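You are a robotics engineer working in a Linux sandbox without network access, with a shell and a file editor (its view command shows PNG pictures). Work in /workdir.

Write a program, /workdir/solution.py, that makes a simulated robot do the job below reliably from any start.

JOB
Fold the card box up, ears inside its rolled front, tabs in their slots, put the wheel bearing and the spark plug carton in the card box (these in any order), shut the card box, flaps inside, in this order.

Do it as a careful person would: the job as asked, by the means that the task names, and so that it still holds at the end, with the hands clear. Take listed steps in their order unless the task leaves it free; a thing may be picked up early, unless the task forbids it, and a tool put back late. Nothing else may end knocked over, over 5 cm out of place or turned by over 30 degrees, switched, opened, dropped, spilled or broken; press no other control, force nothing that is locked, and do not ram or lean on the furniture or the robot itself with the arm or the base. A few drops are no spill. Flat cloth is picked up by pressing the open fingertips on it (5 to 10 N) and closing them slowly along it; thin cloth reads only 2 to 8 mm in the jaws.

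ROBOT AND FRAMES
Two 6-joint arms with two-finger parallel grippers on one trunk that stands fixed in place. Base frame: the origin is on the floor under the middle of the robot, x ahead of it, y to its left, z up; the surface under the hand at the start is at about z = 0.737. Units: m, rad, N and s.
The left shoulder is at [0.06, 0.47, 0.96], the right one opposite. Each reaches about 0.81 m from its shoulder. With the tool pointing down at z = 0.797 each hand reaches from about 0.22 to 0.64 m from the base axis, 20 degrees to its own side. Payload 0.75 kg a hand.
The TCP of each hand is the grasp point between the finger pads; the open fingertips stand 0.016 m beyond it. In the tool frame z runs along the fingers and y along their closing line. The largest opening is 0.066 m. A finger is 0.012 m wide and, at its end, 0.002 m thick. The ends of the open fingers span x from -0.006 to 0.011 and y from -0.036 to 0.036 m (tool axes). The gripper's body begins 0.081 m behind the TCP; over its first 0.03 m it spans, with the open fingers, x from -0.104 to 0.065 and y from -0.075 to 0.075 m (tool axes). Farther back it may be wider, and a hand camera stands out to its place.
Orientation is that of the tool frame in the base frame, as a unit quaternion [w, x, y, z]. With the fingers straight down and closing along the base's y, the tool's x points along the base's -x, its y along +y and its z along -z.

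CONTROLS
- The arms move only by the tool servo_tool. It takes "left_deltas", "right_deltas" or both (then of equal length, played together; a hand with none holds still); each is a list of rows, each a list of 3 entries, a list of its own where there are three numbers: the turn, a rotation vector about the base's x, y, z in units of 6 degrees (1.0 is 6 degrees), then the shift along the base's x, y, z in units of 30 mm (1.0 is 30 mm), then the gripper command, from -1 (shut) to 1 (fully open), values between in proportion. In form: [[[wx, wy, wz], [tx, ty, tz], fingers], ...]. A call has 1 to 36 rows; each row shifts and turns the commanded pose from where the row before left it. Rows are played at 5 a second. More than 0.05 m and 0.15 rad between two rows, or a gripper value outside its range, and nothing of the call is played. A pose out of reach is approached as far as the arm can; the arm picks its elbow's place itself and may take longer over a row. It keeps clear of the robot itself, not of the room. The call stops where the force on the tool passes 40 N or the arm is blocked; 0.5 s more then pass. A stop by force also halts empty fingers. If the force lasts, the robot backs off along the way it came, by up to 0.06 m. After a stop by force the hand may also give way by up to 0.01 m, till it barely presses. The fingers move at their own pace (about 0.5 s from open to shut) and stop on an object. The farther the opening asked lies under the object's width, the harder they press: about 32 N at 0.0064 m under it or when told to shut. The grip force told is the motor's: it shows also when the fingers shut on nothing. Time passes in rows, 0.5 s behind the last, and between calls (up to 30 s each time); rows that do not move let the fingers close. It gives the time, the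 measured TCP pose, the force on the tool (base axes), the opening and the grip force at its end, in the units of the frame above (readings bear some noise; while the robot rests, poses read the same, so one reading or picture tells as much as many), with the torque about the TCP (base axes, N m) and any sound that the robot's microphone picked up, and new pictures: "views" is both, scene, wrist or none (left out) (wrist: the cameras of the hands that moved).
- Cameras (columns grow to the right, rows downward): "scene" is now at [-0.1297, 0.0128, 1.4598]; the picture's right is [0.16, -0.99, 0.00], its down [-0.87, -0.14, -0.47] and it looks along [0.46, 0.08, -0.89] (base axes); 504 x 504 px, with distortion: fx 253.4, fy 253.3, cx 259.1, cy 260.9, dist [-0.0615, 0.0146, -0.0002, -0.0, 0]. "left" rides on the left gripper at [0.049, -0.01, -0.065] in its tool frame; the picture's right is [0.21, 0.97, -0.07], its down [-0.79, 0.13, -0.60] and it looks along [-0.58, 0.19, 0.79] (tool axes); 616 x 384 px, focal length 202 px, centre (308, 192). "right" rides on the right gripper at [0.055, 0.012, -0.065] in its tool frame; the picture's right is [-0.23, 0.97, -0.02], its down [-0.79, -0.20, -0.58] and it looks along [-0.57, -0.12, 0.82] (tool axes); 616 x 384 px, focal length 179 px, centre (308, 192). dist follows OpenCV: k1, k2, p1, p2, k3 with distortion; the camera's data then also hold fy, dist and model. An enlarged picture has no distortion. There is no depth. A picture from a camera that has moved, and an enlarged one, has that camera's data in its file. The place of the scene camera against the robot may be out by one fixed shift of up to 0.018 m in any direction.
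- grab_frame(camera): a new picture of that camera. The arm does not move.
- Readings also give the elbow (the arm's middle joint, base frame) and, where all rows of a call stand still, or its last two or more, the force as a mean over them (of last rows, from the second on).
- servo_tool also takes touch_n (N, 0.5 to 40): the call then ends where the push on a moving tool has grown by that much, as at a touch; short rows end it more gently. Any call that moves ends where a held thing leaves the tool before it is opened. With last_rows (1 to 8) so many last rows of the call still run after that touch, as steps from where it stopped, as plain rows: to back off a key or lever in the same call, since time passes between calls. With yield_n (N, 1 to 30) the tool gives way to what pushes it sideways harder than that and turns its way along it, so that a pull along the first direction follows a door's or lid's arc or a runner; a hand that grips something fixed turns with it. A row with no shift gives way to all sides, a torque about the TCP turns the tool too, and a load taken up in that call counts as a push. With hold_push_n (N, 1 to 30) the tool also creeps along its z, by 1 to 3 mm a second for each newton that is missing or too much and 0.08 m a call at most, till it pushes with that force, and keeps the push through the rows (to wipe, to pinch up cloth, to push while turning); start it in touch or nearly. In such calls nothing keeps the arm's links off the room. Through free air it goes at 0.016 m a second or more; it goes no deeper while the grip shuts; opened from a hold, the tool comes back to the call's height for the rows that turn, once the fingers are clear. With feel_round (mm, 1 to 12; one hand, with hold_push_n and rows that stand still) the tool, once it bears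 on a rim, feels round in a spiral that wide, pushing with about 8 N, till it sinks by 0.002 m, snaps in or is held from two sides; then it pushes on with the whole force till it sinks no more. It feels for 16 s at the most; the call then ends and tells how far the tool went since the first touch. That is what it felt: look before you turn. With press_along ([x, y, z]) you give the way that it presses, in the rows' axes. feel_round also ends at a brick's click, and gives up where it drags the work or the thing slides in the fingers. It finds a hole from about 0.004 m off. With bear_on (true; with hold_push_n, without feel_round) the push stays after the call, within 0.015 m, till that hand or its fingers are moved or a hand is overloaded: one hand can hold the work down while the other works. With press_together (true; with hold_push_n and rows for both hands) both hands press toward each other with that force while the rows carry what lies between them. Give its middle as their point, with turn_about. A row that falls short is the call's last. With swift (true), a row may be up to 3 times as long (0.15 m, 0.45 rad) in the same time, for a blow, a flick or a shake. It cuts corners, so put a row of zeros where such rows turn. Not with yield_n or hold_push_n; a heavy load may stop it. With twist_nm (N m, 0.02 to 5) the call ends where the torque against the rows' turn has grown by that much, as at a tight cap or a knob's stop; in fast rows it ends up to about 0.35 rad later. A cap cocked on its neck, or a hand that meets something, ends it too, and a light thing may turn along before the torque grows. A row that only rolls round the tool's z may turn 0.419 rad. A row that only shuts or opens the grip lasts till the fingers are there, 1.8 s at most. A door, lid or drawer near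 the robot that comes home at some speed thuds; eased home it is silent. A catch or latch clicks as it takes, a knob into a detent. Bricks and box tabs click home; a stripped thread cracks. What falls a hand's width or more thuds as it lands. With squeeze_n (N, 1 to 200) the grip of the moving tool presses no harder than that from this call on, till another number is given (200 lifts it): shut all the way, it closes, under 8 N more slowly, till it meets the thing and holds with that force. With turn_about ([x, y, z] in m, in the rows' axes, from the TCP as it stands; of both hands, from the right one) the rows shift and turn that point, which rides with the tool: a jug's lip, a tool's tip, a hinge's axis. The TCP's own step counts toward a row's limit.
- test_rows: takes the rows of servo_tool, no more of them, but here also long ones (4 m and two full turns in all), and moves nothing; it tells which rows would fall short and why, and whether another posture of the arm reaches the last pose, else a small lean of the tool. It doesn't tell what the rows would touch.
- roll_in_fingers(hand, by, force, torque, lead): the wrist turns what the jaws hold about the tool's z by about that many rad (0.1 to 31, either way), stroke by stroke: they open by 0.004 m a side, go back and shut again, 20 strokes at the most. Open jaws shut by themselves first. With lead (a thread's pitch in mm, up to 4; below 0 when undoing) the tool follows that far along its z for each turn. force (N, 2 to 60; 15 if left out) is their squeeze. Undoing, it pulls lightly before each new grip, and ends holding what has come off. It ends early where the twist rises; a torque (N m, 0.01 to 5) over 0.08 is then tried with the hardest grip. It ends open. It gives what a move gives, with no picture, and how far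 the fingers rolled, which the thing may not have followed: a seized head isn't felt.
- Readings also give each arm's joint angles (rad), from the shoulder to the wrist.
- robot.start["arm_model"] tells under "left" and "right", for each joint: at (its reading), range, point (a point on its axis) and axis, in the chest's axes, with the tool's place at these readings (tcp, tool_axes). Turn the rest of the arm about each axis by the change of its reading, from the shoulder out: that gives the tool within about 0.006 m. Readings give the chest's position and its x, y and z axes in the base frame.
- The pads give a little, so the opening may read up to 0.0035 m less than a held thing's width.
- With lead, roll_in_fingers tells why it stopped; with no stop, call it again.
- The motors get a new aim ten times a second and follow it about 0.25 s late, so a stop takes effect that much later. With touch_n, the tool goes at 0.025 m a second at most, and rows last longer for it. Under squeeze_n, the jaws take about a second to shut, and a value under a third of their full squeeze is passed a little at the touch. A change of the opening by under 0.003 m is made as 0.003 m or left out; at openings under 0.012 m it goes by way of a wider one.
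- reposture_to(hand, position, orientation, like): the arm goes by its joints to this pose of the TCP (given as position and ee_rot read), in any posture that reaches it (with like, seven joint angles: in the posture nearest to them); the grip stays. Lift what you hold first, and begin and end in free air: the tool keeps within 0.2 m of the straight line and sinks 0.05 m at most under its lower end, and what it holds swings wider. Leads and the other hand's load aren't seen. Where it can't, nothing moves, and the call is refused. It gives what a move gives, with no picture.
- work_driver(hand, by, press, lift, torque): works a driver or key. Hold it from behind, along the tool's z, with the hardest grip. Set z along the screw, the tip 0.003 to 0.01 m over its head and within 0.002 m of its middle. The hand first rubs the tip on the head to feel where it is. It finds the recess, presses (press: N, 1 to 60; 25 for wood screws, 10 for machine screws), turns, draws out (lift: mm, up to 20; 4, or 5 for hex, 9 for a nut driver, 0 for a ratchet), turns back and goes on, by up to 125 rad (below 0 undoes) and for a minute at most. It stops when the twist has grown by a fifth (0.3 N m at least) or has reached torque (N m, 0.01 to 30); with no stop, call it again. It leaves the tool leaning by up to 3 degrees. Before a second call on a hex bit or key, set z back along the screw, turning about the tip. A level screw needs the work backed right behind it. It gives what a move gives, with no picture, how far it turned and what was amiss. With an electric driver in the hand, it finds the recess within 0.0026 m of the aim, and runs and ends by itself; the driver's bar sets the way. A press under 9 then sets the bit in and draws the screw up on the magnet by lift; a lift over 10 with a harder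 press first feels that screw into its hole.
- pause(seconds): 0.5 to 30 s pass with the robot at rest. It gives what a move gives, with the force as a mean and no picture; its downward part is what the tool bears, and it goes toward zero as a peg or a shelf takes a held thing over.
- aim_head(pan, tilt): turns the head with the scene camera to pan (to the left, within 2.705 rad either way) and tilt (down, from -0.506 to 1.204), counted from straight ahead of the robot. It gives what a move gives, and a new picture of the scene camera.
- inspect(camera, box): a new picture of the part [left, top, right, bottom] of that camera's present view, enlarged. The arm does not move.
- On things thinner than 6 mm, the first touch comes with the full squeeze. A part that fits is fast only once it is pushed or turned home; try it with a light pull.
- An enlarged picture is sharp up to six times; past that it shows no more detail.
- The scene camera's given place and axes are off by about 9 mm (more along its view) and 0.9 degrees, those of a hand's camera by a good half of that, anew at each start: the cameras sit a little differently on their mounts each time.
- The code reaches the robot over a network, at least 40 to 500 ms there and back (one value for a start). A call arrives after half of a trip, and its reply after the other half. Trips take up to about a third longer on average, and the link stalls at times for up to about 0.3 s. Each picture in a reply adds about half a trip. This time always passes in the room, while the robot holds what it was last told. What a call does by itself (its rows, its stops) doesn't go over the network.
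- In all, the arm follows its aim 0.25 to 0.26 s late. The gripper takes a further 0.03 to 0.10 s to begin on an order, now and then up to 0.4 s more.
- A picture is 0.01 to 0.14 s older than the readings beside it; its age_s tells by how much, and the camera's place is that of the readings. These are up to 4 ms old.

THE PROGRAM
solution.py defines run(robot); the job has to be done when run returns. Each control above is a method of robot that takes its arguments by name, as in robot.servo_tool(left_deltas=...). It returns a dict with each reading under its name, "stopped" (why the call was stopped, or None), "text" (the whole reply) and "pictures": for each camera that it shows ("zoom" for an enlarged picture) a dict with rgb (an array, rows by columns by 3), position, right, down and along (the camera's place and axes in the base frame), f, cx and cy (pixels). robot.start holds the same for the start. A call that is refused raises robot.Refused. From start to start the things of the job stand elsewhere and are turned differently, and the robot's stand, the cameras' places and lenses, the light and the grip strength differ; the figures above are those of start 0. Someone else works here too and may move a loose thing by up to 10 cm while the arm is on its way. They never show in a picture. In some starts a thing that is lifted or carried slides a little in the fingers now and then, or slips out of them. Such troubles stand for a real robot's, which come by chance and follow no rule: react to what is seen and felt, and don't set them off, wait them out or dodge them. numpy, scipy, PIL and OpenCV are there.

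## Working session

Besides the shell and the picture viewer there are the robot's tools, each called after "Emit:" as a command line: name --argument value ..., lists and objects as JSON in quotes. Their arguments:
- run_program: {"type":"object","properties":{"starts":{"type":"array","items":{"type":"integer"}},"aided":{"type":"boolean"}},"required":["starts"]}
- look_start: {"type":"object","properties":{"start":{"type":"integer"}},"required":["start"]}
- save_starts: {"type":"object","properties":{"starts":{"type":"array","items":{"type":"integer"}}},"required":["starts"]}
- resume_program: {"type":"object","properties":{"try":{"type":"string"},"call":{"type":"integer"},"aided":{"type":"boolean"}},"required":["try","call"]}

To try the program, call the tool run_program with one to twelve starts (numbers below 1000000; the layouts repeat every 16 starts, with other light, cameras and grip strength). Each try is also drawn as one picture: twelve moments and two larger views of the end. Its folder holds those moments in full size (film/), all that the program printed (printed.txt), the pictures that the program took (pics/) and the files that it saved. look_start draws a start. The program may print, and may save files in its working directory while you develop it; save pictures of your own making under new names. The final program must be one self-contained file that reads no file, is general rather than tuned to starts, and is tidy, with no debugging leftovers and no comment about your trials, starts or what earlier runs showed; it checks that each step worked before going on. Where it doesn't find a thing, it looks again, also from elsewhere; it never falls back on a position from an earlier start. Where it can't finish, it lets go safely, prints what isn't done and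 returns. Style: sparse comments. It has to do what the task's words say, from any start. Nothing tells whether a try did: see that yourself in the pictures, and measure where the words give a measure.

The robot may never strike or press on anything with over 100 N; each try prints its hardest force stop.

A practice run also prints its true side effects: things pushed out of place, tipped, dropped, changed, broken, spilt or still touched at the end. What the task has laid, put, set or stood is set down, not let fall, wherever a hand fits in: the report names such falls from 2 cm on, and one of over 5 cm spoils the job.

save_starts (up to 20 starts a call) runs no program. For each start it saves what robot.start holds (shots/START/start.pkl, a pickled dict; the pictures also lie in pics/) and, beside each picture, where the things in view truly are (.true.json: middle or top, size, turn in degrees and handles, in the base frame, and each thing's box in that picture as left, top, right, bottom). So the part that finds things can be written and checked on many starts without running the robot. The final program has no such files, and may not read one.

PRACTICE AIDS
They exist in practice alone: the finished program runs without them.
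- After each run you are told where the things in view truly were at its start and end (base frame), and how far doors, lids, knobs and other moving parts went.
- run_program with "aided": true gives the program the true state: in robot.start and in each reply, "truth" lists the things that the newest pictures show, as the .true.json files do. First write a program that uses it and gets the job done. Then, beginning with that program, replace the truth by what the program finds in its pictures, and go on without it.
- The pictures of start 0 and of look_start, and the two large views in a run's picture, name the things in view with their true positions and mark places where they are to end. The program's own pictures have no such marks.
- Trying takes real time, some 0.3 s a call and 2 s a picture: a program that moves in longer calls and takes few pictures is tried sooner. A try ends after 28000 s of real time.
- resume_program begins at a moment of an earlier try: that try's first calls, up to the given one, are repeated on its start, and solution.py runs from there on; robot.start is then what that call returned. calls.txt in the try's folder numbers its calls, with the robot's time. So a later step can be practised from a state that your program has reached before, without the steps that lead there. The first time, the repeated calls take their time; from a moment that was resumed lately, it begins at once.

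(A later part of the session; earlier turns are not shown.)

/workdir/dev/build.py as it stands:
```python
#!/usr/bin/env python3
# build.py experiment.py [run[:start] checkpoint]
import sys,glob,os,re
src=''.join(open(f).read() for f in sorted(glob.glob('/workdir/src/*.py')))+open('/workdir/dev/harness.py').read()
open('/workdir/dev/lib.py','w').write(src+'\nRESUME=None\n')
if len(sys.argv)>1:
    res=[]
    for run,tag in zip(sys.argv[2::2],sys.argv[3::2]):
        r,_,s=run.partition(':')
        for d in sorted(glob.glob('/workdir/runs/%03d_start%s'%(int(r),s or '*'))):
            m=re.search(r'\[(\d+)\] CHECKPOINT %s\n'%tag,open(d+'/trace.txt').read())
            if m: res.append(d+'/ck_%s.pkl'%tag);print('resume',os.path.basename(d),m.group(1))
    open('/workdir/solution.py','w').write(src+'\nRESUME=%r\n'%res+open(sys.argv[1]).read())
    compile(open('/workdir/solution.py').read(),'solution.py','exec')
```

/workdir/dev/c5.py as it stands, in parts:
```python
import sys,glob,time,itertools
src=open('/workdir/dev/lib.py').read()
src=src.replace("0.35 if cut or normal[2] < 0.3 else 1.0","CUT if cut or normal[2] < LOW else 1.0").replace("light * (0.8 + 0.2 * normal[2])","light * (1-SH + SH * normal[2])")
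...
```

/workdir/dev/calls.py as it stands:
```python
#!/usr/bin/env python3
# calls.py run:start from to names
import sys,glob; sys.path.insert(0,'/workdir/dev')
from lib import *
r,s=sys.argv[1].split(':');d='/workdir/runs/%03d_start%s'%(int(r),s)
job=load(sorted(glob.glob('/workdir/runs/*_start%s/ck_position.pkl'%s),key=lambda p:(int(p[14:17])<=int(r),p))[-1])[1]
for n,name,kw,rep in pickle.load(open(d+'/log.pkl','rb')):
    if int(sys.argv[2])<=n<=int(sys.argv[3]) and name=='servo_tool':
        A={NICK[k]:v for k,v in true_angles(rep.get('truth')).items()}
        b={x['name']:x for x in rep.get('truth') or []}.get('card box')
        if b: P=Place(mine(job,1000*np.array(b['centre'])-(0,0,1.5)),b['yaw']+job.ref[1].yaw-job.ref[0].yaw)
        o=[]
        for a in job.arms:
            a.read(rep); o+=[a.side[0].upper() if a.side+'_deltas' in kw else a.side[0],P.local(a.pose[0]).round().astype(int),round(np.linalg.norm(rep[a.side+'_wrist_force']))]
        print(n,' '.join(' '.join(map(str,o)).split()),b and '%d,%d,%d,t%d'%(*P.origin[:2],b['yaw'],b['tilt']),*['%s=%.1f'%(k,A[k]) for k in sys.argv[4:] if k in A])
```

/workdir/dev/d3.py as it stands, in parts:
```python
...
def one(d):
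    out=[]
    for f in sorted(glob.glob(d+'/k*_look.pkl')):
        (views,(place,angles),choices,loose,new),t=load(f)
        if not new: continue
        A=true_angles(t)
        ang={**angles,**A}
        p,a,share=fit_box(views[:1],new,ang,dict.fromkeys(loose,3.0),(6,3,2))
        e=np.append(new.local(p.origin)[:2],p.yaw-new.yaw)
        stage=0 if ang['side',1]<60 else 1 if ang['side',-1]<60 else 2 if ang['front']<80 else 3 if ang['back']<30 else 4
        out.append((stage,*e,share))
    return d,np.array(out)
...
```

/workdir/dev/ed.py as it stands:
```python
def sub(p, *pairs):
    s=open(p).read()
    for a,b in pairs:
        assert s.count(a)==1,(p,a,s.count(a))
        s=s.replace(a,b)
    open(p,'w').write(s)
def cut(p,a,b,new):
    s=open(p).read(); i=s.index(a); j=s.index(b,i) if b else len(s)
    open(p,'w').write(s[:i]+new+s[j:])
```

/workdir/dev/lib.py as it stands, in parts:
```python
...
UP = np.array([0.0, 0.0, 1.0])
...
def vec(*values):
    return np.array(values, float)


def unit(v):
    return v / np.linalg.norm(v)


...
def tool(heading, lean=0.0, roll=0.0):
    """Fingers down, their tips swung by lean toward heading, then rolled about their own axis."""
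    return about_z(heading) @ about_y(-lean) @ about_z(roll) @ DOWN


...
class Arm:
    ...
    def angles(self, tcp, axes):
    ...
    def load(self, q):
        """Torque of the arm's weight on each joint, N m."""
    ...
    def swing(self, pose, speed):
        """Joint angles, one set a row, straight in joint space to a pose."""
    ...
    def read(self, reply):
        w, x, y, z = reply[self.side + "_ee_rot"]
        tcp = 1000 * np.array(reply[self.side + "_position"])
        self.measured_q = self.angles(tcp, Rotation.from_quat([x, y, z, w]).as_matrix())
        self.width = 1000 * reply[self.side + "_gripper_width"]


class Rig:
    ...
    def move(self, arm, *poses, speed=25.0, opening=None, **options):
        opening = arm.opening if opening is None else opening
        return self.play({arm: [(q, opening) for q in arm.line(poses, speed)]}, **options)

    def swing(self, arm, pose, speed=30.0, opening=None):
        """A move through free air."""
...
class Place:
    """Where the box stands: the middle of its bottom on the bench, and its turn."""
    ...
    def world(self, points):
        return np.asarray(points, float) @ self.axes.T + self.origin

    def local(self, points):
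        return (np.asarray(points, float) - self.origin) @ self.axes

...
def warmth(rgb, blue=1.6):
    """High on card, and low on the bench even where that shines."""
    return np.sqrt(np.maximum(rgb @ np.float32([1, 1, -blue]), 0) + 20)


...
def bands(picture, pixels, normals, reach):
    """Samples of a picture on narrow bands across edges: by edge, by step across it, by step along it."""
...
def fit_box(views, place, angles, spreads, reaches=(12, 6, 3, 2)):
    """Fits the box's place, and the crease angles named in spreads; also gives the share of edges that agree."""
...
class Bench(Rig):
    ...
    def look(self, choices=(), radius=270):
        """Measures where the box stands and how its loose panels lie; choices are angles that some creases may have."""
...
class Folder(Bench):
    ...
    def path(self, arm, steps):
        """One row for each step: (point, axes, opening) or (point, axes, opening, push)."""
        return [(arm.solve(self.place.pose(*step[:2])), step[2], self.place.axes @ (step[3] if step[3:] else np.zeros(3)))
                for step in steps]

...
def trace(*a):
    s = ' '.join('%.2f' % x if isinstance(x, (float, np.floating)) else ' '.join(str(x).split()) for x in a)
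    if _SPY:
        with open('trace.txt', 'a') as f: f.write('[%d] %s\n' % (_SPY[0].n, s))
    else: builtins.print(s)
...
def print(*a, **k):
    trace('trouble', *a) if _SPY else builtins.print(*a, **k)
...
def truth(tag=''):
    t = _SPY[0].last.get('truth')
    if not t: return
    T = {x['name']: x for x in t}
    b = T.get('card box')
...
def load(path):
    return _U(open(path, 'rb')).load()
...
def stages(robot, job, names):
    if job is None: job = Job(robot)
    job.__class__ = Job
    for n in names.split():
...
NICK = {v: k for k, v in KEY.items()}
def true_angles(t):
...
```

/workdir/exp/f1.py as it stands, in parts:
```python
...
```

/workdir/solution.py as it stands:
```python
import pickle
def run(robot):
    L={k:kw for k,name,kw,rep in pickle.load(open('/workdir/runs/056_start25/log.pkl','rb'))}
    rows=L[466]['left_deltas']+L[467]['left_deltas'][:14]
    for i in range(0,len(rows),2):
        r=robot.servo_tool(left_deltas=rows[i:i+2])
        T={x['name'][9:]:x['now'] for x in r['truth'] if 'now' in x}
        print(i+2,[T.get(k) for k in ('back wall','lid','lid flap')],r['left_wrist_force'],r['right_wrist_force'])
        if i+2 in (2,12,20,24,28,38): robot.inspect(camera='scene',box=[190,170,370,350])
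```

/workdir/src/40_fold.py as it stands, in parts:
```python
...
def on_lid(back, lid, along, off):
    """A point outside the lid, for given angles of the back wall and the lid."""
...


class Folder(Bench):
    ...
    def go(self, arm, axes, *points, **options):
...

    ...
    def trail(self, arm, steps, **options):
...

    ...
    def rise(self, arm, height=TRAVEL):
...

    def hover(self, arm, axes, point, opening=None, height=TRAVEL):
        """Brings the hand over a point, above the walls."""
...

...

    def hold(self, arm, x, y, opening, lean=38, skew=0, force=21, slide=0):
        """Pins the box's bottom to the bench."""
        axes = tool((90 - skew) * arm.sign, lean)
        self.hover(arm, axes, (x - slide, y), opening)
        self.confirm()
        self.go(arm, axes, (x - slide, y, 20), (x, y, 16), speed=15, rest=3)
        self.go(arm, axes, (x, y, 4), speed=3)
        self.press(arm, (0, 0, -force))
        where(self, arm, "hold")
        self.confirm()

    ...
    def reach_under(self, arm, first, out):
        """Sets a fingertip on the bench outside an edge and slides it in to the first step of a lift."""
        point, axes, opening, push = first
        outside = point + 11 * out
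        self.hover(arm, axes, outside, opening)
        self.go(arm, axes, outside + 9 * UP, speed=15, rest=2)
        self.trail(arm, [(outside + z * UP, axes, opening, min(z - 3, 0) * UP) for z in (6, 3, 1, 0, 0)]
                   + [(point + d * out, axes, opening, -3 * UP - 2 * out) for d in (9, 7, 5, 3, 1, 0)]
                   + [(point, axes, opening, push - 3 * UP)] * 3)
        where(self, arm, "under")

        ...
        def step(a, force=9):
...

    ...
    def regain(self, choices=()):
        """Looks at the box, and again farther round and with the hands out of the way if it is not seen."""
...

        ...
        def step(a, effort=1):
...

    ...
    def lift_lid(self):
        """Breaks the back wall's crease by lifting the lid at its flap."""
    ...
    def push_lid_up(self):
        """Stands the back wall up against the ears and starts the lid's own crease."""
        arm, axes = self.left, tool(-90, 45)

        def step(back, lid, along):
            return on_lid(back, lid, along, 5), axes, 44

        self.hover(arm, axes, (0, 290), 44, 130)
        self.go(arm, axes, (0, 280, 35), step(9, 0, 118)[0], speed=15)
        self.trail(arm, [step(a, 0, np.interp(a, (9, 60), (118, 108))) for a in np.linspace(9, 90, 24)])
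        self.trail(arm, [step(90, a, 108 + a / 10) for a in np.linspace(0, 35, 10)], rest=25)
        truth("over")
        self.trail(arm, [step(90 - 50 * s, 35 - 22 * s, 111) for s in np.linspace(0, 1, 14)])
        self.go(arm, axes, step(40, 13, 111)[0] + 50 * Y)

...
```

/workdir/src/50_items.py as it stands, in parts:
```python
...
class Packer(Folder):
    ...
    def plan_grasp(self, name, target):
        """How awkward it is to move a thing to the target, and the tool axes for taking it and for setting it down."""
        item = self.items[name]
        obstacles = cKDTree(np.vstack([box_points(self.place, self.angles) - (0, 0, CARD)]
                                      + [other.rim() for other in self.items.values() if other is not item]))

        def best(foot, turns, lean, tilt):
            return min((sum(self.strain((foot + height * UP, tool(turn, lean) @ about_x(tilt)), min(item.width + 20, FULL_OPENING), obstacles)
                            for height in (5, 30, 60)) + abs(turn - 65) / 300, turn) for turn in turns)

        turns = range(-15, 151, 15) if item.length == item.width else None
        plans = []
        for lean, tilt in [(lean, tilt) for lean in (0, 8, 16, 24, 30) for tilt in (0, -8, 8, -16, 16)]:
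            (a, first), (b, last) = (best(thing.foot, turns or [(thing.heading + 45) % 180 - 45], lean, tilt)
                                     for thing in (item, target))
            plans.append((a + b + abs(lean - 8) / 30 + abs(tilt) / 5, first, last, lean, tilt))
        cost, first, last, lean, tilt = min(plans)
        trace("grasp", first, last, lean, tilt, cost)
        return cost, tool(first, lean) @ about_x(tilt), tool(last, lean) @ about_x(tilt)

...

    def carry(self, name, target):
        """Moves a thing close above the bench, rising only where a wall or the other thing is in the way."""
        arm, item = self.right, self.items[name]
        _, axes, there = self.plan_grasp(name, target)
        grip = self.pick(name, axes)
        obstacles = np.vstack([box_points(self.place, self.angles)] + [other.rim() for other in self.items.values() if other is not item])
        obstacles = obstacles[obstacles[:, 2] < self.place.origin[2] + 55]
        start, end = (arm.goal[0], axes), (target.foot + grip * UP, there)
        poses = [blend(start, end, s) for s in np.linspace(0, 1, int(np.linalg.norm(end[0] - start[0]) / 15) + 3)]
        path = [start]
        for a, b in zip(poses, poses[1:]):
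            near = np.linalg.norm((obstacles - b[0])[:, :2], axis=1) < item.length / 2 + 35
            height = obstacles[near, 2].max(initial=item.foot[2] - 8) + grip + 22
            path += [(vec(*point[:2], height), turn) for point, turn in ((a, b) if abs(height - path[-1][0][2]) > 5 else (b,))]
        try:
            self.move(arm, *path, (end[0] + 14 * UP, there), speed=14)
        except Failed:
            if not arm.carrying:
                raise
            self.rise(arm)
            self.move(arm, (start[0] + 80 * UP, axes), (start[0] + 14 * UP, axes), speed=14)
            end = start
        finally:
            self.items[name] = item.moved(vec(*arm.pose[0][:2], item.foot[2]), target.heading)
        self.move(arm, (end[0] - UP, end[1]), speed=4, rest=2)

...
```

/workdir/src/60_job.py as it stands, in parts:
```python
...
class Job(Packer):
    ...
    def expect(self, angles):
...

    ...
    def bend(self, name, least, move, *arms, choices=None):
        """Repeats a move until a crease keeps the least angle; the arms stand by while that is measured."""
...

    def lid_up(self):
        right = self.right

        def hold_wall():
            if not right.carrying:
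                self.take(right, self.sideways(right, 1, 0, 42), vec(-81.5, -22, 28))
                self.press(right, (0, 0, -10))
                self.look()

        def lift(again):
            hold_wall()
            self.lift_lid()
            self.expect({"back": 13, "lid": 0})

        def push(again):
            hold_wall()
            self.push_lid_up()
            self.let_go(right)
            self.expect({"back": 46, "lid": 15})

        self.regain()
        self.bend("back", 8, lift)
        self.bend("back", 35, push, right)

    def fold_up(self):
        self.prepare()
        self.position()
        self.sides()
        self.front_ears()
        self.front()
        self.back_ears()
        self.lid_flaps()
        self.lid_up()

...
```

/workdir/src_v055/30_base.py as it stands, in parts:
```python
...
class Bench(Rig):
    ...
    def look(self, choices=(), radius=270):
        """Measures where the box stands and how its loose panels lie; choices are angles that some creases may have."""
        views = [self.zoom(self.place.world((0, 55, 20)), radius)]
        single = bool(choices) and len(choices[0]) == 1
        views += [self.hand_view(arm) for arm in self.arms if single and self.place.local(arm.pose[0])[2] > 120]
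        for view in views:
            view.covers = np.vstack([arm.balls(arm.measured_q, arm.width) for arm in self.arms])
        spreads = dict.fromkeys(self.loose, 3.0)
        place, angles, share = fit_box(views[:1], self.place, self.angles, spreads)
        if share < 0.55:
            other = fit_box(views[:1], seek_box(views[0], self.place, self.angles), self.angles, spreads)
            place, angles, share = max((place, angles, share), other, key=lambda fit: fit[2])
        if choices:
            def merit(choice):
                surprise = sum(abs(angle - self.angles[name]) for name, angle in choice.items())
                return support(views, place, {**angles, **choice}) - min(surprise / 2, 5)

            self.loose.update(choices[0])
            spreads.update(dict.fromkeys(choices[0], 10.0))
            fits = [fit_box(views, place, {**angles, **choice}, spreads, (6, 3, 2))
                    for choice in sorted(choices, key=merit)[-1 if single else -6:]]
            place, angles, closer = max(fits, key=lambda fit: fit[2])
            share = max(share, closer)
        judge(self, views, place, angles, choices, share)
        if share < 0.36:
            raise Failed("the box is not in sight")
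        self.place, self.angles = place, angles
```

View /workdir/v/a.png

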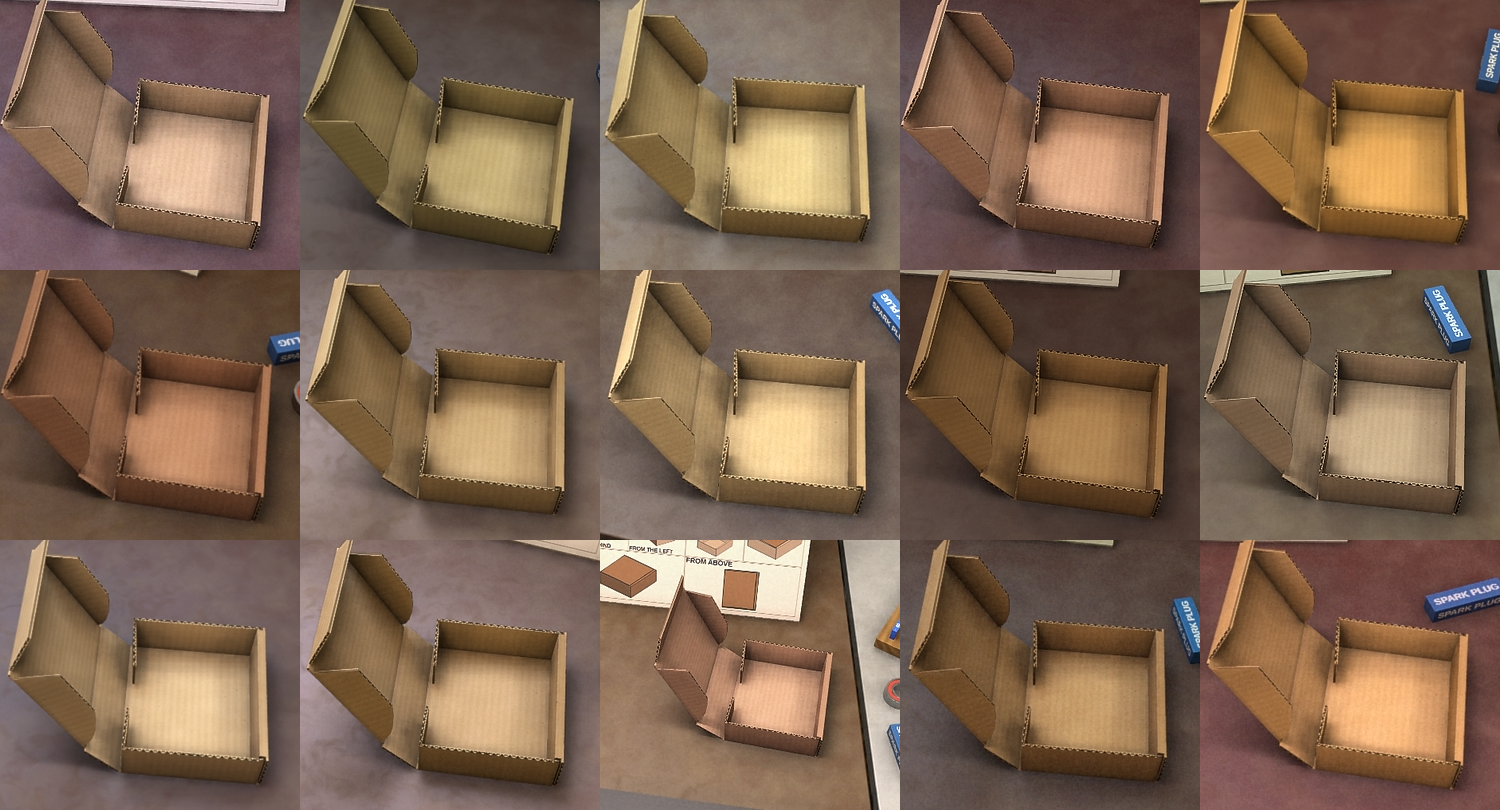

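```bash
cd /workdir && cat > dev/d5.py <<'E'
# d5.py variant...   (variants in dev/variants.py)
import sys,glob,os; sys.path.insert(0,'dev')
os.environ['OMP_NUM_THREADS']=os.environ['OPENBLAS_NUM_THREADS']='1'
from variants import V
src=open('dev/lib.py').read()
for name in sys.argv[1].split('+'):
  for a,b in V[name]:
    assert a in src,a
    src=src.replace(a,b)
exec(src)
cv2.setNumThreads(1)
from multiprocessing import Pool
def judge(job,views,place,angles,choices,share): job.out=place,angles,share
class A_:
    measured_q=width=None;pose=(vec(0,0,2000),)
    def __init__(s,v,c): s.v,s.c=v,c
    def balls(s,*a): return s.c
class Fake(Bench):
    def __init__(s,views):
        s.views=views; s.arms=[A_(v,v.covers if i==0 else v.covers[:0]) for i,v in enumerate(views)]; s.arms[0].pose=(vec(0,0,0),)
    def zoom(s,*a): return s.views[0]
    def hand_view(s,arm): return arm.v
def one(d):
    out=[];bad=[];wrong=[];known={}
    for i,f in enumerate(sorted(glob.glob(d+'/k*_look.pkl'))):
        (views,(place,angles),choices,loose,new),t=load(f)
        A=true_angles(t);n=int(f.split('/')[-1][1:4])
        if not new or (not choices and (i%3 or n<290)) or n>545 and 'start25' in d: continue
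        j=Fake(views);j.place,j.angles,j.loose=place,dict(angles),set(loose)
        for k in A:
            if not(choices and k in choices[0]) and k in loose: j.angles[k]=A[k]
        try: j.look(choices)
        except Failed: pass
        p,a,share=j.out
        for k in choices[0] if choices else ():
            if k in A and abs(a[k]-A[k])>4.5 and not(len(choices[0])>1 and k in('top','inner')): bad.append('%s:%s%+d'%(n,NICK[k],a[k]-A[k]))
        e=np.append(new.local(p.origin)[:2],p.yaw-new.yaw)
        ang={**angles,**A}
        if i%4==0: wrong.append(fit_box(views[:1],Place(place.origin+(30*(-1)**(i//4),35,0),place.yaw),ang,dict.fromkeys(loose,3.))[2])
        out.append((0 if ang['front']<80 else 1 if ang['back']<30 else 2,*e,share))
    return d,np.array(out),bad,wrong
print('##',sys.argv[1])
for d,o,bad,w in Pool(2).map(one,['runs/0%s_start%s'%tuple(s.split(':')) for s in sys.argv[2:] or '56:25 56:16 55:13 55:14 56:24 56:27'.split()],1):
    print(d[5:],*['[%.1f %.1f %d]'%(o[o[:,0]==s,1].mean(0),np.abs(o[o[:,0]==s,1:3]).max(),100*o[o[:,0]==s,4].min()) for s in range(3) if (o[:,0]==s).any()],'wrong %d/%d'%(100*np.mean(w),100*max(w)),*bad)
E
cat > dev/variants.py <<'E'
def levels(wall,cut,bg,thr=0.09):
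    return [('shade, depth = np.zeros(size, np.float32)','shade, depth = np.full(size, %g, np.float32)'%bg),('0.35 if cut','%g if cut'%cut),('(0.8 + 0.2 * normal[2])','(%g + %g * normal[2])'%(wall,1-wall)),('> 0.09)','> %g)'%thr)]
V={'base':[], 'a':levels(.8,.2,.4), 'b':levels(.7,.2,.45,.08),'c':levels(.8,.25,.25),
 'std2':[('- 1.5 * bands','- 2.2 * bands')],
 'red':[('return bands(warmth(rgb), *band)','return bands(np.sqrt(np.maximum(rgb @ np.float32([1.6, 0.2, -1.6]), 0) + 20), *band)')]}
E
time python3 dev/d5.py base; python3 dev/d5.py a;  python3 dev/d5.py b
```

```text
## base
056_start25 [-0.1 0.7 64] [-1.2 2.0 39] [-0.8 3.7 34] wrong 9/16 329:nBE-45 422:nW-25 433:fW+10 543:LID+15 543:FL-9
056_start16 [-0.1 0.5 68] [-1.0 2.0 50] [-1.8 2.4 50] wrong 6/12 225:fFE-4 339:nBE+5 444:fW+6
055_start13 [0.1 0.5 74] [-0.1 2.3 51] [-1.1 1.2 62] wrong 12/26 449:fW-6
055_start14 [0.4 0.9 74] [-0.3 1.7 55] [-1.0 1.6 56] wrong 5/10
056_start24 [0.3 1.4 69] [-0.7 1.7 62] [-1.7 2.1 55] wrong 6/13 205:fFE-4 335:nBE+7
056_start27 [0.4 0.8 81] [-0.6 2.0 68] [-1.5 2.7 64] wrong 9/20 205:fFE-7 514:FL-25
## a
056_start25 [-0.2 0.6 66] [-0.4 1.8 40] [-0.6 2.6 37] wrong 9/16 422:nW-36 433:fW+12 543:LID+14 543:FL-9
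056_start16 [-0.2 0.7 78] [-0.5 2.2 61] [-1.3 2.2 57] wrong 7/14 543:FL-23
055_start13 [-0.1 0.7 83] [0.7 3.3 56] [-0.6 2.0 62] wrong 12/25 562:FL-21
055_start14 [0.3 0.9 79] [0.5 2.5 66] [-1.6 1.6 56] wrong 6/10 545:FL-23
056_start24 [0.1 1.7 73] [0.2 2.4 60] [-1.2 2.1 55] wrong 3/11 205:fFE-4 471:FL-4
056_start27 [0.2 0.6 79] [-0.0 1.9 66] [-1.7 4.4 58] wrong 8/22 205:fFE-5 251:WT+4
## b
056_start25 [-0.3 0.7 71] [-0.2 1.9 58] [-2.1 3.9 40] wrong 7/16 219:fFE-5 265:WT+5 543:FL-39
056_start16 [-0.3 0.7 78] [-0.6 2.1 67] [-1.2 1.9 54] wrong 6/14 225:fFE-4
055_start13 [-0.1 0.8 81] [0.7 2.9 67] [-0.6 2.2 60] wrong 12/30 461:FL-4 562:FL-21
055_start14 [0.2 1.0 76] [0.2 2.7 59] [-0.4 2.1 57] wrong 7/12 455:FL-4 472:BW-5 545:FL-23
056_start24 [0.1 1.7 74] [0.3 2.8 63] [-1.2 2.2 57] wrong 6/12 205:fFE-5 488:BW-4 503:BW-4 570:FL-22
056_start27 [0.2 0.6 78] [-0.2 1.8 65] [-2.0 3.7 58] wrong 10/22 251:WT+4
real	2m37.520s
user	4m42.242s
sys	0m27.188s
```

```bash
cd /workdir && cat >> dev/variants.py <<'E'
V.update(d=levels(.7,.1,.55,.08),e=levels(.62,.15,.45,.07),f=levels(.7,0,.45,.08))
E
python3 dev/d5.py d; python3 dev/d5.py e;  python3 dev/d5.py b+std2
```

```text
## d
056_start25 [-0.4 1.0 72] [-0.2 1.6 62] [-0.6 3.4 43] wrong 10/18 219:fFE-4 265:WT+5 543:LID+19 543:FL-9
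056_start16 [-0.3 0.7 77] [-0.7 2.0 66] [-2.0 2.3 54] wrong 5/14 225:fFE-4
055_start13 [-0.1 0.8 80] [0.5 2.8 61] [-1.3 1.5 54] wrong 11/27
055_start14 [0.2 1.0 72] [0.2 2.8 59] [-1.4 2.1 52] wrong 5/10 233:fFE-4 351:fBE+10 433:nW-38
056_start24 [0.0 1.7 71] [-0.4 1.9 56] [-1.9 2.2 53] wrong 5/15 205:fFE-5 347:fBE+12 449:nW-38
056_start27 [0.1 0.6 73] [-0.3 1.9 59] [-0.8 4.1 56] wrong 10/21 205:fFE-4 251:WT+5 405:nW-39 460:BW-4
## e
056_start25 [-0.3 0.8 73] [-0.2 1.8 62] [-2.2 3.9 48] wrong 8/16 543:FL-42
056_start16 [-0.3 0.7 79] [-0.7 1.6 70] [-1.4 2.0 54] wrong 7/13 225:fFE-4
055_start13 [-0.1 0.8 76] [0.5 2.9 59] [-1.3 1.5 59] wrong 12/26 282:FW-4 439:nW-37
055_start14 [0.2 0.9 74] [0.2 2.4 60] [-0.5 2.4 52] wrong 6/12 233:fFE-4 472:BW-4
056_start24 [0.1 1.7 70] [0.0 2.8 60] [-1.2 2.4 55] wrong 6/13 205:fFE-4 347:fBE+8 488:BW-4 570:FL-22
056_start27 [0.1 0.6 77] [-0.5 2.7 58] [-1.5 4.3 57] wrong 12/24 205:fFE-4 251:WT+4
## b+std2
056_start25 [-0.3 0.7 69] [-0.3 1.4 59] [-0.6 3.7 41] wrong 8/16 265:WT+5 422:nW-36 543:LID+20 543:FL-9
056_start16 [-0.3 0.6 75] [-0.7 2.1 65] [-1.1 2.2 52] wrong 6/12 543:FL-23
055_start13 [-0.1 0.8 82] [0.7 2.8 62] [-0.7 1.4 63] wrong 11/23 562:FL-22
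055_start14 [0.3 0.9 77] [0.2 2.9 60] [-0.4 2.1 54] wrong 7/13 296:FW-4 472:BW-5
056_start24 [0.1 1.8 73] [0.2 2.5 58] [-1.2 2.3 55] wrong 7/14 205:fFE-5 488:BW-4 570:FL-22
056_start27 [0.2 0.6 74] [-0.3 1.9 61] [-2.2 4.6 57] wrong 10/25 205:fFE-4 251:WT+5 514:FL-23
```

```bash
cd /workdir && python3 dev/calls.py 56:24 416 422 nW LID BW| cut -c1-200; python3 dev/calls.py 56:24 438 444 nW LID BW| cut -c1-200; cat > dev/d10.py <<'E'
import sys,glob,re,pickle,numpy as np
for d in sorted(glob.glob('runs/'+sys.argv[1])):
    t=open(d+'/trace.txt').read()
    L={k:(kw,rep) for k,name,kw,rep in pickle.load(open(d+'/log.pkl','rb'))}
    print(d[5:],*['%s%s'%(np.round(L[int(n)][1][{'l':'left','r':'right'}[a]+'_wrist_force']).astype(int).tolist(),np.round(np.array(e.split(),float)).astype(int).tolist()) for n,a,e in re.findall(r'\[(\d+)\] AT under (.) .*err \[(.*)\]',t)[-3:]])
E
python3 dev/d10.py '05[56]*' | tr -d ','
```

```text
416 l [ 12 269 128] 10 R [ 0 141 6] 22 387,-8,1,t0 nW=14.6 LID=0.1 BW=-0.0
418 L [-92 249 84] 12 r [ 0 140 6] 23 387,-8,1,t0 nW=14.6 LID=0.1 BW=-0.0
419 L [-98 215 83] 9 r [ 0 140 6] 24 387,-8,1,t0 nW=14.6 LID=0.1 BW=-0.0
420 L [-101 215 12] 4 r [ 0 140 6] 24 387,-8,1,t0 nW=14.6 LID=0.1 BW=-0.0
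421 L [-99 214 6] 7 r [ 0 140 7] 5 387,-8,1,t0 nW=14.6 LID=0.0 BW=-0.0
422 L [-97 208 90] 7 r [ 0 140 7] 4 387,-8,1,t0 nW=14.6 LID=0.0 BW=-0.0
439 L [-88 251 85] 10 r [ 2 141 6] 23 387,-9,2,t0 nW=14.6 LID=0.1 BW=-0.0
440 L [-95 216 84] 10 r [ 2 141 6] 22 387,-9,2,t0 nW=14.6 LID=0.1 BW=-0.0
441 L [-96 214 13] 6 r [ 2 141 6] 23 387,-9,2,t0 nW=14.6 LID=0.1 BW=-0.0
442 L [-85 213 6] 26 r [ 2 141 6] 22 387,-9,2,t0 nW=14.6 LID=0.1 BW=-0.0
443 L [-45 213 19] 11 r [ 1 141 6] 23 386,-10,1,t0 nW=147.5 LID=0.1 BW=-0.1
444 L [-43 213 13] 8 r [ 1 141 6] 23 386,-10,1,t0 nW=161.5 LID=0.1 BW=-0.1
055_start10 [-10 6 5][1 0 0] [11 0 8][-2 2 2] [-7 6 4][0 -2 1]
055_start12 [-13 9 9][2 -2 0] [18 -3 9][1 1 1] [-9 11 8][0 -3 0]
055_start13 [-16 9 20][-4 0 0] [12 -2 10][0 2 1] [-6 10 9][1 0 0]
055_start14 [-10 5 12][1 -1 1] [18 -2 12][2 1 2] [-5 7 6][1 -2 1]
055_start2 [-17 6 13][-5 -2 -1] [14 -2 10][-2 1 1] [-9 9 5][-2 -3 0]
055_start6 [-12 8 16][1 -2 0] [9 0 10][1 1 2] [-2 10 13][3 0 0]
056_start16 [-11 4 13][0 1 0] [19 -3 11][0 4 2] [-6 10 10][0 2 1]
056_start17 [-13 7 8][1 0 1] [7 1 10][0 2 2] [-4 8 8][1 -3 1]
056_start24 [-13 6 21][0 -1 0] [14 -2 11][2 1 2] [-11 12 11][1 0 1]
056_start25 [-14 8 10][1 1 1] [15 -3 11][1 3 2] [-4 6 8][1 0 1]
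056_start27 [-9 7 7][1 -1 1] [10 1 10][0 0 2] [-10 10 7][-1 -2 1]
056_start31 [-12 5 10][1 0 0] [3 2 9][1 2 2] [-9 9 6][2 -2 1]
```

```bash
cd /workdir && python3 - <<'E'
import sys; sys.path.insert(0,'dev')
from ed import *
sub('src/24_model.py',('shade, depth = np.zeros(size, np.float32)','shade, depth = np.full(size, 0.45, np.float32)'),('0.35 if cut','0.2 if cut'),('(0.8 + 0.2 * normal[2])','(0.7 + 0.3 * normal[2])'),('> 0.09)','> 0.08)'))
sub('src/30_base.py',('min(surprise / 2, 5)','min(surprise / 2, 5 + surprise / 6, 11)'),('share < 0.36','share < 0.34'))
sub('src/40_fold.py',('''[(point, axes, opening, push - 3 * UP)] * 3)''','''[(point, axes, opening, s * push - (3 - 2 * s) * UP) for s in (0.4, 0.6, 0.8, 1)])'''))
cut('src/40_fold.py','''        self.hover(arm, axes, (0, 290), 44, 130)''','''        self.trail(arm, [step(90, a''','''        # Up to 45 degrees the lid rests on the fingers by its edge, beyond that on their tips.
        steps = [(on_lid(a, 0, 133.8, 1.5) - (0, 4, 17), axes, 44) for a in np.linspace(11, 45, 11)] \\
            + [step(a, 0, np.interp(a, (50, 75), (118, 108))) for a in np.linspace(47, 90, 13)]
        self.hover(arm, axes, (0, 290), 44, 130)
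        self.go(arm, axes, (0, 280, 22), steps[0][0], speed=12)
        self.trail(arm, steps)
        truth("up")
''')
cut('src/60_job.py','    def lid_up(self):','    def fold_up','''    def lid_up(self):
        right = self.right

        def hold_bottom():
            if not right.push.any():
                self.hold(right, 0, -14, 50, lean=32, force=18)

        def lift(again):
            hold_bottom()
            self.lift_lid()
            self.expect({"back": 13, "lid": 0})

        def push(again):
            hold_bottom()
            self.push_lid_up()
            self.expect({"back": 46, "lid": 15})

        self.regain()
        self.bend("back", 7, lift)
        self.bend("back", 35, push, right)

''')
sub('src/50_items.py',('''        _, axes, there = self.plan_grasp(name, target)
''','''        cost, axes, there = self.plan_grasp(name, target)
        if cost > 12 and np.linalg.norm((item.foot - arm.shoulder)[:2]) > 615:
            return self.rake(item)
'''),('''    def carry(self''','''    def rake(self, item):
        """Draws a thing that lies too far off to be gripped nearer, by its far top edge."""
        arm = self.right
        way = (item.foot - arm.shoulder) * (1, 1, 0)
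        axes = tool(np.degrees(np.arctan2(way[1], way[0])), 45)
        point = item.foot + unit(way) * min(27, 728 - np.linalg.norm(way)) + 19 * UP
        self.rise(arm, 110)
        self.swing(arm, (point + 65 * UP, axes), opening=12)
        self.move(arm, (point, axes), (point - 60 * unit(unit(way) + X), axes), speed=5, rest=2, exact=False)
        self.rise(arm)

    def carry(self'''),('(0, 8, 16, 24, 30) for tilt','(0, 8, 16, 24, 30, 36) for tilt'))
E
python3 dev/build.py exp/f1.py 47:0 position && python3 dev/dry.py | head; grep -h "grasp" runs/056_start{16,31}/trace.txt | uniq | head -14;  python3 dev/build.py exp/f1.py 56:25 lid_flaps 56:31 lid_up
```

```text
resume 047_start0 92
![114] fold<fold<sides rows 10 gap (113, 9, 17) plate 103 table 26 xmax 610 l sh<57 el>40 wr 61..86 roll -102..-64 dq 7
![115] fold<fold<sides rows 7 gap (106, 17, 10) plate 103 table 26 xmax 604 l sh<62 el>41 wr 78..84 roll -66..-64 dq 1
![116] fold<fold<sides rows 15 gap (96, 17, 10) plate 103 table 26 xmax 604 l sh<63 el>43 wr 74..78 roll -67..-66 dq 1
![298] fold_ear<fold<back_ears rows 6 gap (11, 17, 14) plate 73 table 59 xmax 465 l sh<37 el>96 wr 28..29 roll -70..-70 dq 1
![299] fold_ear<fold<back_ears rows 6 gap (15, 17, 14) plate 90 table 65 xmax 465 l sh<36 el>96 wr 30..33 roll -69..-64 dq 0
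![418] push_lid_up<push<lid_up rows 35 gap (1, 0, 17) plate 138 table 35 xmax 473 l sh<30 el>90 wr 39..42 roll -94..-85 dq 1
![419] push_lid_up<push<lid_up rows 14 gap (1, 0, 17) plate 138 table 35 xmax 473 l sh<30 el>90 wr 39..46 roll -116..-85 dq 3
dry done, 872 s
[22] grasp 60 60 8 0 0.03
[36] grasp 27.27 15 24 0 0.83
[494] grasp 60 60 8 0 0.03
[507] grasp 23.51 89.98 24 0 3.88
[22] grasp 60 60 8 0 0.03
[473] grasp 60 60 8 0 0.03
[486] grasp 118.31 90.39 8 16 4.17
[493] grasp 115.84 90.33 8 0 113.49
[494] grasp 115.84 15 0 0 113.47
[498] grasp 115.74 90.22 8 0 113.49
[499] grasp 115.74 15 0 0 113.47
[503] grasp 115.67 90.53 8 0 113.49
[504] grasp 115.67 15 0 0 113.47
[508] grasp 115.87 90.36 8 0 113.49
resume 056_start25 448
resume 056_start31 468
```

```bash
cd /workdir && python3 - <<'E'
import sys; sys.path.insert(0,'dev')
from ed import *
sub('src/40_fold.py',('lean=38, skew=0, force=21, slide=0):','lean=38, skew=0, roll=0, force=21, slide=0):'),('tool((90 - skew) * arm.sign, lean)','tool((90 - skew) * arm.sign, lean, roll)'))
sub('src/60_job.py',('lean=32, force=18','lean=32, roll=180, force=18'))
E
python3 dev/build.py exp/f1.py 47:0 position && sed -n 1,60p dev/dry.py | grep -n "argv" ; python3 dev/dry.py lid_up | grep lid_up | cut -c1-170;  python3 dev/build.py exp/f1.py 56:25 lid_flaps 56:31 lid_up
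```

```text
resume 047_start0 92
7:verbose='-v' in sys.argv
resume 056_start25 448
resume 056_start31 468
```

```bash
cd /workdir && python3 dev/build.py exp/f1.py 47:0 position && python3 dev/dry.py -v | grep lid_up | cut -c1-150 | sed 's/<lid_up//';  python3 dev/build.py exp/f1.py 56:25 lid_flaps 56:31 lid_up
```

```text
resume 047_start0 92
 [403] hold_bottom<lift rows 26 gap (239, 17, 18) plate 159 table 116 xmax 511 r sh<33 el>90 wr 37..46 roll -66..109 dq 7
 [404] hold_bottom<lift rows 9 gap (243, 17, 18) plate 139 table 47 xmax 480 r sh<42 el>90 wr 30..36 roll 98..107 dq 2
 [405] hold_bottom<lift rows 4 gap (270, 17, 18) plate 138 table 35 xmax 480 r sh<43 el>90 wr 29..30 roll 97..98 dq 0
 [406] hold_bottom<lift rows 5 gap (275, 0, 18) plate 138 table 35 xmax 480 r sh<43 el>90 wr 29..29 roll 97..97 dq 0
 [407] lift_lid<lift rows 13 gap (264, 5, 18) plate 138 table 35 xmax 502 l sh<16 el>114 wr 44..50 roll -85..-18 dq 5
 [408] lift_lid<lift rows 9 gap (251, 10, 18) plate 138 table 35 xmax 502 l sh<28 el>120 wr 36..43 roll -30..-20 dq 2
 [409] lift_lid<lift rows 3 gap (251, 10, 18) plate 138 table 35 xmax 502 l sh<28 el>120 wr 36..36 roll -30..-30 dq 0
 [410] lift_lid<lift rows 27 gap (151, 10, 18) plate 138 table 35 xmax 503 l sh<28 el>81 wr 35..82 roll -30..47 dq 7
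 [411] lift_lid<lift rows 11 gap (151, 10, 18) plate 138 table 35 xmax 503 l sh<28 el>81 wr 47..82 roll 21..47 dq 4
 [412] lift_lid<lift rows 3 gap (209, 10, 18) plate 138 table 35 xmax 502 l sh<19 el>109 wr 47..47 roll 21..21 dq 0
 [413] lift_lid<lift rows 2 gap (218, 10, 18) plate 138 table 35 xmax 502 l sh<17 el>108 wr 49..51 roll 21..22 dq 2
 [414] push_lid_up<push rows 2 gap (232, 10, 18) plate 138 table 35 xmax 502 l sh<15 el>107 wr 53..55 roll 22..23 dq 1
 [415] push_lid_up<push rows 15 gap (237, 6, 18) plate 138 table 35 xmax 501 l sh<13 el>108 wr 55..56 roll -124..13 dq 9
 [416] push_lid_up<push rows 12 gap (257, 5, 5) plate 138 table 27 xmax 472 l sh<32 el>121 wr 45..55 roll -145..-126 dq 2
 [417] push_lid_up<push rows 24 gap (98, 0, 18) plate 138 table 27 xmax 472 l sh<32 el>101 wr 42..47 roll -144..-94 dq 2
 [418] push_lid_up<push rows 35 gap (40, 0, 18) plate 138 table 35 xmax 473 l sh<30 el>90 wr 39..42 roll -94..-85 dq 1
 [419] push_lid_up<push rows 14 gap (39, 0, 18) plate 138 table 35 xmax 473 l sh<30 el>90 wr 39..46 roll -116..-85 dq 3
 [420] push_lid_up<push rows 2 gap (208, 0, 18) plate 138 table 35 xmax 472 l sh<17 el>118 wr 48..50 roll -121..-119 dq 3
 [421] hover<stand_by rows 8 gap (233, 0, 18) plate 138 table 35 xmax 472 r sh<43 el>90 wr 29..30 roll 97..97 dq 0
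 [422] hover<stand_by rows 7 gap (232, 0, 18) plate 140 table 58 xmax 472 r sh<40 el>88 wr 31..42 roll 100..115 dq 2
 [423] hover<stand_by rows 26 gap (240, 17, 18) plate 167 table 127 xmax 510 r sh<29 el>89 wr 42..46 roll -73..107 dq 7
resume 056_start25 448
resume 056_start31 468
```

Emit:
resume_program --try "056_start25" --call 448 --aided true

```text
start 25: the program ran to its end; ended at 1224 s after 142 calls; force stops 0; side effects: none; picture: runs/058_start25/film.png
truly, at the start (base frame, m): card box middle [0.392, 0.179, 0.742], turned 17.0 degrees; wheel bearing middle [0.413, -0.1, 0.75], turned -71.0 degrees; card box inside top [0.392, 0.181, 0.744], turned 17.0 degrees; spark plug carton middle [0.503, -0.095, 0.752], turned -73.0 degrees; card box back wall middle [0.364, 0.271, 0.742], turned to -0.0 degrees (shut 90.0, open 0.0); card box right back ear middle [0.465, 0.301, 0.742], turned to 0.0 degrees (shut 90.0, open 0.0); card box lid middle [0.338, 0.357, 0.742], turned to -0.0 degrees (shut 90.0, open 0.0); card box right side middle [0.493, 0.21, 0.742], turned to -0.0 degrees (shut 90.0, open 0.0); card box right lid wing middle [0.428, 0.388, 0.742], turned to 0.0 degrees (shut 90.0, open 0.0); card box left back ear middle [0.263, 0.239, 0.742], turned to 0.0 degrees (shut 90.0, open 0.0); card box left side middle [0.291, 0.148, 0.742], turned to -0.0 degrees (shut 90.0, open 0.0); card box left lid wing middle [0.246, 0.332, 0.742], turned to 0.0 degrees (shut 90.0, open 0.0); card box front wall middle [0.42, 0.087, 0.742], turned to -0.0 degrees (shut 90.0, open 0.0); card box lid flap middle [0.313, 0.439, 0.742], turned to 0.0 degrees (shut 90.0, open 0.0); card box right front ear middle [0.521, 0.117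, 0.742], turned to -0.0 degrees (shut 90.0, open 0.0); card box wall top middle [0.428, 0.061, 0.742], turned to -0.0 degrees (shut 90.0, open 0.0)
truly, at the end (base frame, m): card box middle [0.393, -0.024, 0.742], turned -1.0 degrees; wheel bearing middle [0.371, -0.025, 0.753], turned -68.0 degrees; card box inside top [0.393, -0.023, 0.744], turned -1.0 degrees; spark plug carton middle [0.433, -0.023, 0.755], turned -91.0 degrees; card box wall top middle [0.392, -0.093, 0.79], turned to 93.8 degrees (shut 90.0, open 0.0); card box front wall middle [0.392, -0.096, 0.767], turned to 89.4 degrees (shut 90.0, open 0.0); card box inner wall middle [0.392, -0.089, 0.766], turned to 85.3 degrees (shut 90.0, open 0.0); card box lid flap middle [0.392, -0.084, 0.766], turned to 85.1 degrees (shut 90.0, open 0.0); card box lid middle [0.393, -0.017, 0.788], turned to 94.5 degrees (shut 90.0, open 0.0); red fuse middle [0.544, -0.249, 0.767], turned -116.0 degrees; blue fuse middle [0.563, -0.21, 0.767], turned -116.0 degrees; card box right lid wing middle [0.468, -0.021, 0.77], turned to 98.5 degrees (shut 90.0, open 0.0); card box right side middle [0.475, -0.026, 0.767], turned to 89.8 degrees (shut 90.0, open 0.0); card box left lid wing middle [0.318, -0.018, 0.77], turned to 95.1 degrees (shut 90.0, open 0.0); card box left side middle [0.312, -0.023, 0.767], turned to 90.4 degrees (shut 90.0, open 0.0); card box back wall middle [0.395, 0.048, 0.767], turned to 87.5 degrees (shut 90.0, open 0.0)
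truly, parts that move: card box back wall turns from 90 (shut) to 0 (open) degrees: -0 at the start, -1.5 to 90.6 on the way, 87.5 at the end; card box right back ear turns from 90 (shut) to 0 (open) degrees: 0 at the start, -19.2 to 159.6 on the way, 89.4 at the end; card box lid turns from 90 (shut) to 0 (open) degrees: -0 at the start, -2 to 94.6 on the way, 94.5 at the end; card box right side turns from 90 (shut) to 0 (open) degrees: -0 at the start, -0 to 143 on the way, 89.8 at the end; card box right lid wing turns from 90 (shut) to 0 (open) degrees: 0 at the start, -0.2 to 166.3 on the way, 98.5 at the end; card box left back ear turns from 90 (shut) to 0 (open) degrees: 0 at the start, -33.8 to 156.4 on the way, 89.4 at the end; card box left side turns from 90 (shut) to 0 (open) degrees: -0 at the start, -0 to 148 on the way, 90.4 at the end; card box left lid wing turns from 90 (shut) to 0 (open) degrees: 0 at the start, 0 to 160.4 on the way, 95.1 at the end
```

Emit:
resume_program --try "056_start31" --call 468 --aided true

```text
start 31: the program ran to its end; ended at 1320 s after 77 calls; force stops 0; side effects: none; picture: runs/059_start31/film.png
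truly, at the start (base frame, m): card box middle [0.339, 0.115, 0.747], turned 7.0 degrees; wheel bearing middle [0.325, -0.135, 0.755], turned -115.0 degrees; card box inside top [0.339, 0.117, 0.749], turned 7.0 degrees; spark plug carton middle [0.56, -0.093, 0.757], turned -62.0 degrees; card box back wall middle [0.327, 0.21, 0.747], turned to -0.0 degrees (shut 90.0, open 0.0); card box right back ear middle [0.431, 0.223, 0.747], turned to 0.0 degrees (shut 90.0, open 0.0); card box lid middle [0.315, 0.3, 0.747], turned to -0.0 degrees (shut 90.0, open 0.0); card box right side middle [0.444, 0.129, 0.747], turned to -0.0 degrees (shut 90.0, open 0.0); card box right lid wing middle [0.409, 0.315, 0.747], turned to 0.0 degrees (shut 90.0, open 0.0); card box left back ear middle [0.222, 0.196, 0.747], turned to 0.0 degrees (shut 90.0, open 0.0); card box inner wall middle [0.359, -0.034, 0.747], turned to 0.0 degrees (shut 90.0, open 0.0); card box left side middle [0.234, 0.102, 0.747], turned to -0.0 degrees (shut 90.0, open 0.0); card box left lid wing middle [0.22, 0.291, 0.747], turned to 0.0 degrees (shut 90.0, open 0.0); card box wall top middle [0.355, -0.007, 0.747], turned to -0.0 degrees (shut 90.0, open 0.0); card box front wall middle [0.352, 0.02, 0.747], turned to -0.0 degrees (shut 90.0, open 0.0); card box lid flap middle [0.304, 0.385, 0.747], turned to 0.0 degrees (shut 90.0, open 0.0)
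truly, at the end (base frame, m): card box middle [0.391, -0.017, 0.747], turned 0.0 degrees; card box inside top [0.391, -0.015, 0.749], turned 0.0 degrees; spark plug carton middle [0.43, -0.011, 0.76], turned -90.0 degrees; card box wall top middle [0.391, -0.086, 0.796], turned to 80.0 degrees (shut 90.0, open 0.0); card box front wall middle [0.391, -0.089, 0.772], turned to 89.5 degrees (shut 90.0, open 0.0); card box inner wall middle [0.391, -0.082, 0.773], turned to 99.0 degrees (shut 90.0, open 0.0); card box lid flap middle [0.391, -0.077, 0.775], turned to 86.8 degrees (shut 90.0, open 0.0); card box right front ear middle [0.443, -0.085, 0.772], turned to 89.6 degrees (shut 90.0, open 0.0); card box lid middle [0.391, -0.01, 0.795], turned to 92.8 degrees (shut 90.0, open 0.0); card box right lid wing middle [0.466, -0.013, 0.777], turned to 95.6 degrees (shut 90.0, open 0.0); card box right side middle [0.473, -0.017, 0.772], turned to 89.2 degrees (shut 90.0, open 0.0); card box left lid wing middle [0.315, -0.013, 0.777], turned to 94.2 degrees (shut 90.0, open 0.0); card box left side middle [0.309, -0.017, 0.772], turned to 89.5 degrees (shut 90.0, open 0.0); blue fuse middle [0.509, -0.328, 0.774], turned -43.0 degrees; orange fuse middle [0.593, -0.239, 0.774], turned -43.0 degrees; card box back wall middle [0.391, 0.056, 0.772], turned to 87.4 degrees (shut 90.0, open 0.0)
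truly, parts that move: card box back wall turns from 90 (shut) to 0 (open) degrees: -0 at the start, -1.4 to 90.7 on the way, 87.4 at the end; card box right back ear turns from 90 (shut) to 0 (open) degrees: 0 at the start, -26.4 to 161.3 on the way, 89.5 at the end; card box lid turns from 90 (shut) to 0 (open) degrees: -0 at the start, -0.5 to 92.8 on the way, 92.8 at the end; card box right side turns from 90 (shut) to 0 (open) degrees: -0 at the start, -0 to 145.6 on the way, 89.2 at the end; card box right lid wing turns from 90 (shut) to 0 (open) degrees: 0 at the start, 0 to 162.1 on the way, 95.6 at the end; card box left back ear turns from 90 (shut) to 0 (open) degrees: 0 at the start, -30.5 to 156.7 on the way, 89.4 at the end; card box inner wall turns from 90 (shut) to 0 (open) degrees: 0 at the start, 0 to 109.1 on the way, 99 at the end; card box left side turns from 90 (shut) to 0 (open) degrees: -0 at the start, -0 to 147.3 on the way, 89.5 at the end
```

```bash
cd /workdir && ./s 58 | cut -c1-1200; ./s 59 | cut -c1-1200; ./t 58 25 448 480 | cut -c1-150 | grep -v SEEN; grep -h "item carton\|grasp" runs/059*/trace.txt | uniq
```

```text
== 058_start25 04_21:04 [449]SEEN 0.64 -0.8 0.2 0.1 fW+26; [455]SEEN 0.51 3. -6.2 -3. IW+10 WT-9 fW+24; [455]trouble Bending a crease again: the box has moved.; [463]SEEN 0.66 0.6 -0.3 0.2 WT-10 IW+10 fW+27; BW=0 [469]SEEN 0.54 6.9 -0.5 0.7 IW+14 WT-14 FL-11 fW+27; [477]SEEN 0.66 1.8 -4.2 -1.8 IW+14 FL-15 WT-14; BW=13 [498]trouble Bending a crease again: the box has moved.; BW=6 [523]SEEN 0.54 -0.9 -0.2 0.2 WT-13 fW+25 IW+13; BW=43 [525]SEEN 0.60 -1.1 0.5 0.3 fW+39 WT-13 IW+13; grip[533] [534]TEXT 'stopped in row 7 right hand: the held thing left the tool'; [534]trouble Moving the bearing again: stopped in row 7 right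 hand: the held thing left the tool.; grip[545] grip[558] [577]note lag -0.84 -1.23; [583]note tucked 105 95 87; [590]SEEN 0.75 -1.8 0.7 0.2 WT-13 IW+13 FL-23 fW+42; LID=94
== 059_start31 04_21:04 grip[478] [488]trouble Moving the carton again: the carton has moved.; grip[514] [529]SEEN 0.69 -3.2 0.1 0.4; [532]note lag -0.17 -2.58; [538]note tucked 105 91 87; LID=94
== 058_start25 04_21:04
449 look 401 -14 742 -2 0 fS=89 nFE=90 fFE=90 FW=90 WT=80 IW=99 nW=95 fW=99 FL=57
451 look nS=91 nBE=92 fBE=94
455 look 401 -15 749 -2 5 WT=90 IW=89
455 trouble Bending a crease again: the box has moved.
463 look 399 -20 742 -2 0
463 bent BW 0
469 look 399 -21 748 -2 5 WT=95 IW=84
473 lifted 398 -23 748 -2 4 LID=14
476 lifted 397 -24 747 -2 4 BW=9 LID=0
477 bent BW 13
[472] item carton scene [561.9 -87.3] [0. 1.1]
[473] grasp 60 60 8 0 0.03
[486] item carton scene [561.8 -87.4] [-0.2 1. ]
[486] grasp 118.38 90.36 8 16 4.04
[488] item carton hand [627.2 -80.5] [-20.7 -1.2]
[493] item carton scene [648.5 -78.5] [0.6 0.8]
[493] grasp 116.88 90.42 8 0 113.49
[494] grasp 116.88 15 0 0 113.46
[501] item carton scene [598.8 -96.5] [0.8 0.9]
[501] grasp 124.69 90.42 0 16 33.40
[502] grasp 124.69 15 0 16 36.50
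[509] item carton scene [ 552.1 -116. ] [2.1 0.4]
[509] grasp 124.69 90.40 8 8 1.88
[511] item carton hand [ 551.7 -116.4] [ 1.8 -0. ]
[521] item carton scene [432.1 -7.3] [0.3 0.3]
```

```bash
cd /workdir && python3 - <<'E'
import sys; sys.path.insert(0,'dev')
from ed import *
sub('src/60_job.py',('self.hold(right, 0, -14, 50, lean=32, roll=180','self.hold(right, 0, -8, 50, lean=24, roll=180'))
sub('src/30_base.py',('self.place, self.angles = place, angles','self.place, self.angles = place, {name: min(angle, 100) for name, angle in angles.items()}'))
E
cat > exp/f3.py <<'E'
def main(robot, job):
    global truth
    t0=truth
    def truth(tag=''):
        if tag in('up','over'): job.zoom(job.place.world((0,20,80)),170)
        t0(tag)
    job.clicks=0
    stages(robot,job,'lid_up')
E
python3 dev/build.py exp/f3.py 56:25 lid_flaps
```

```text
resume 056_start25 448
```

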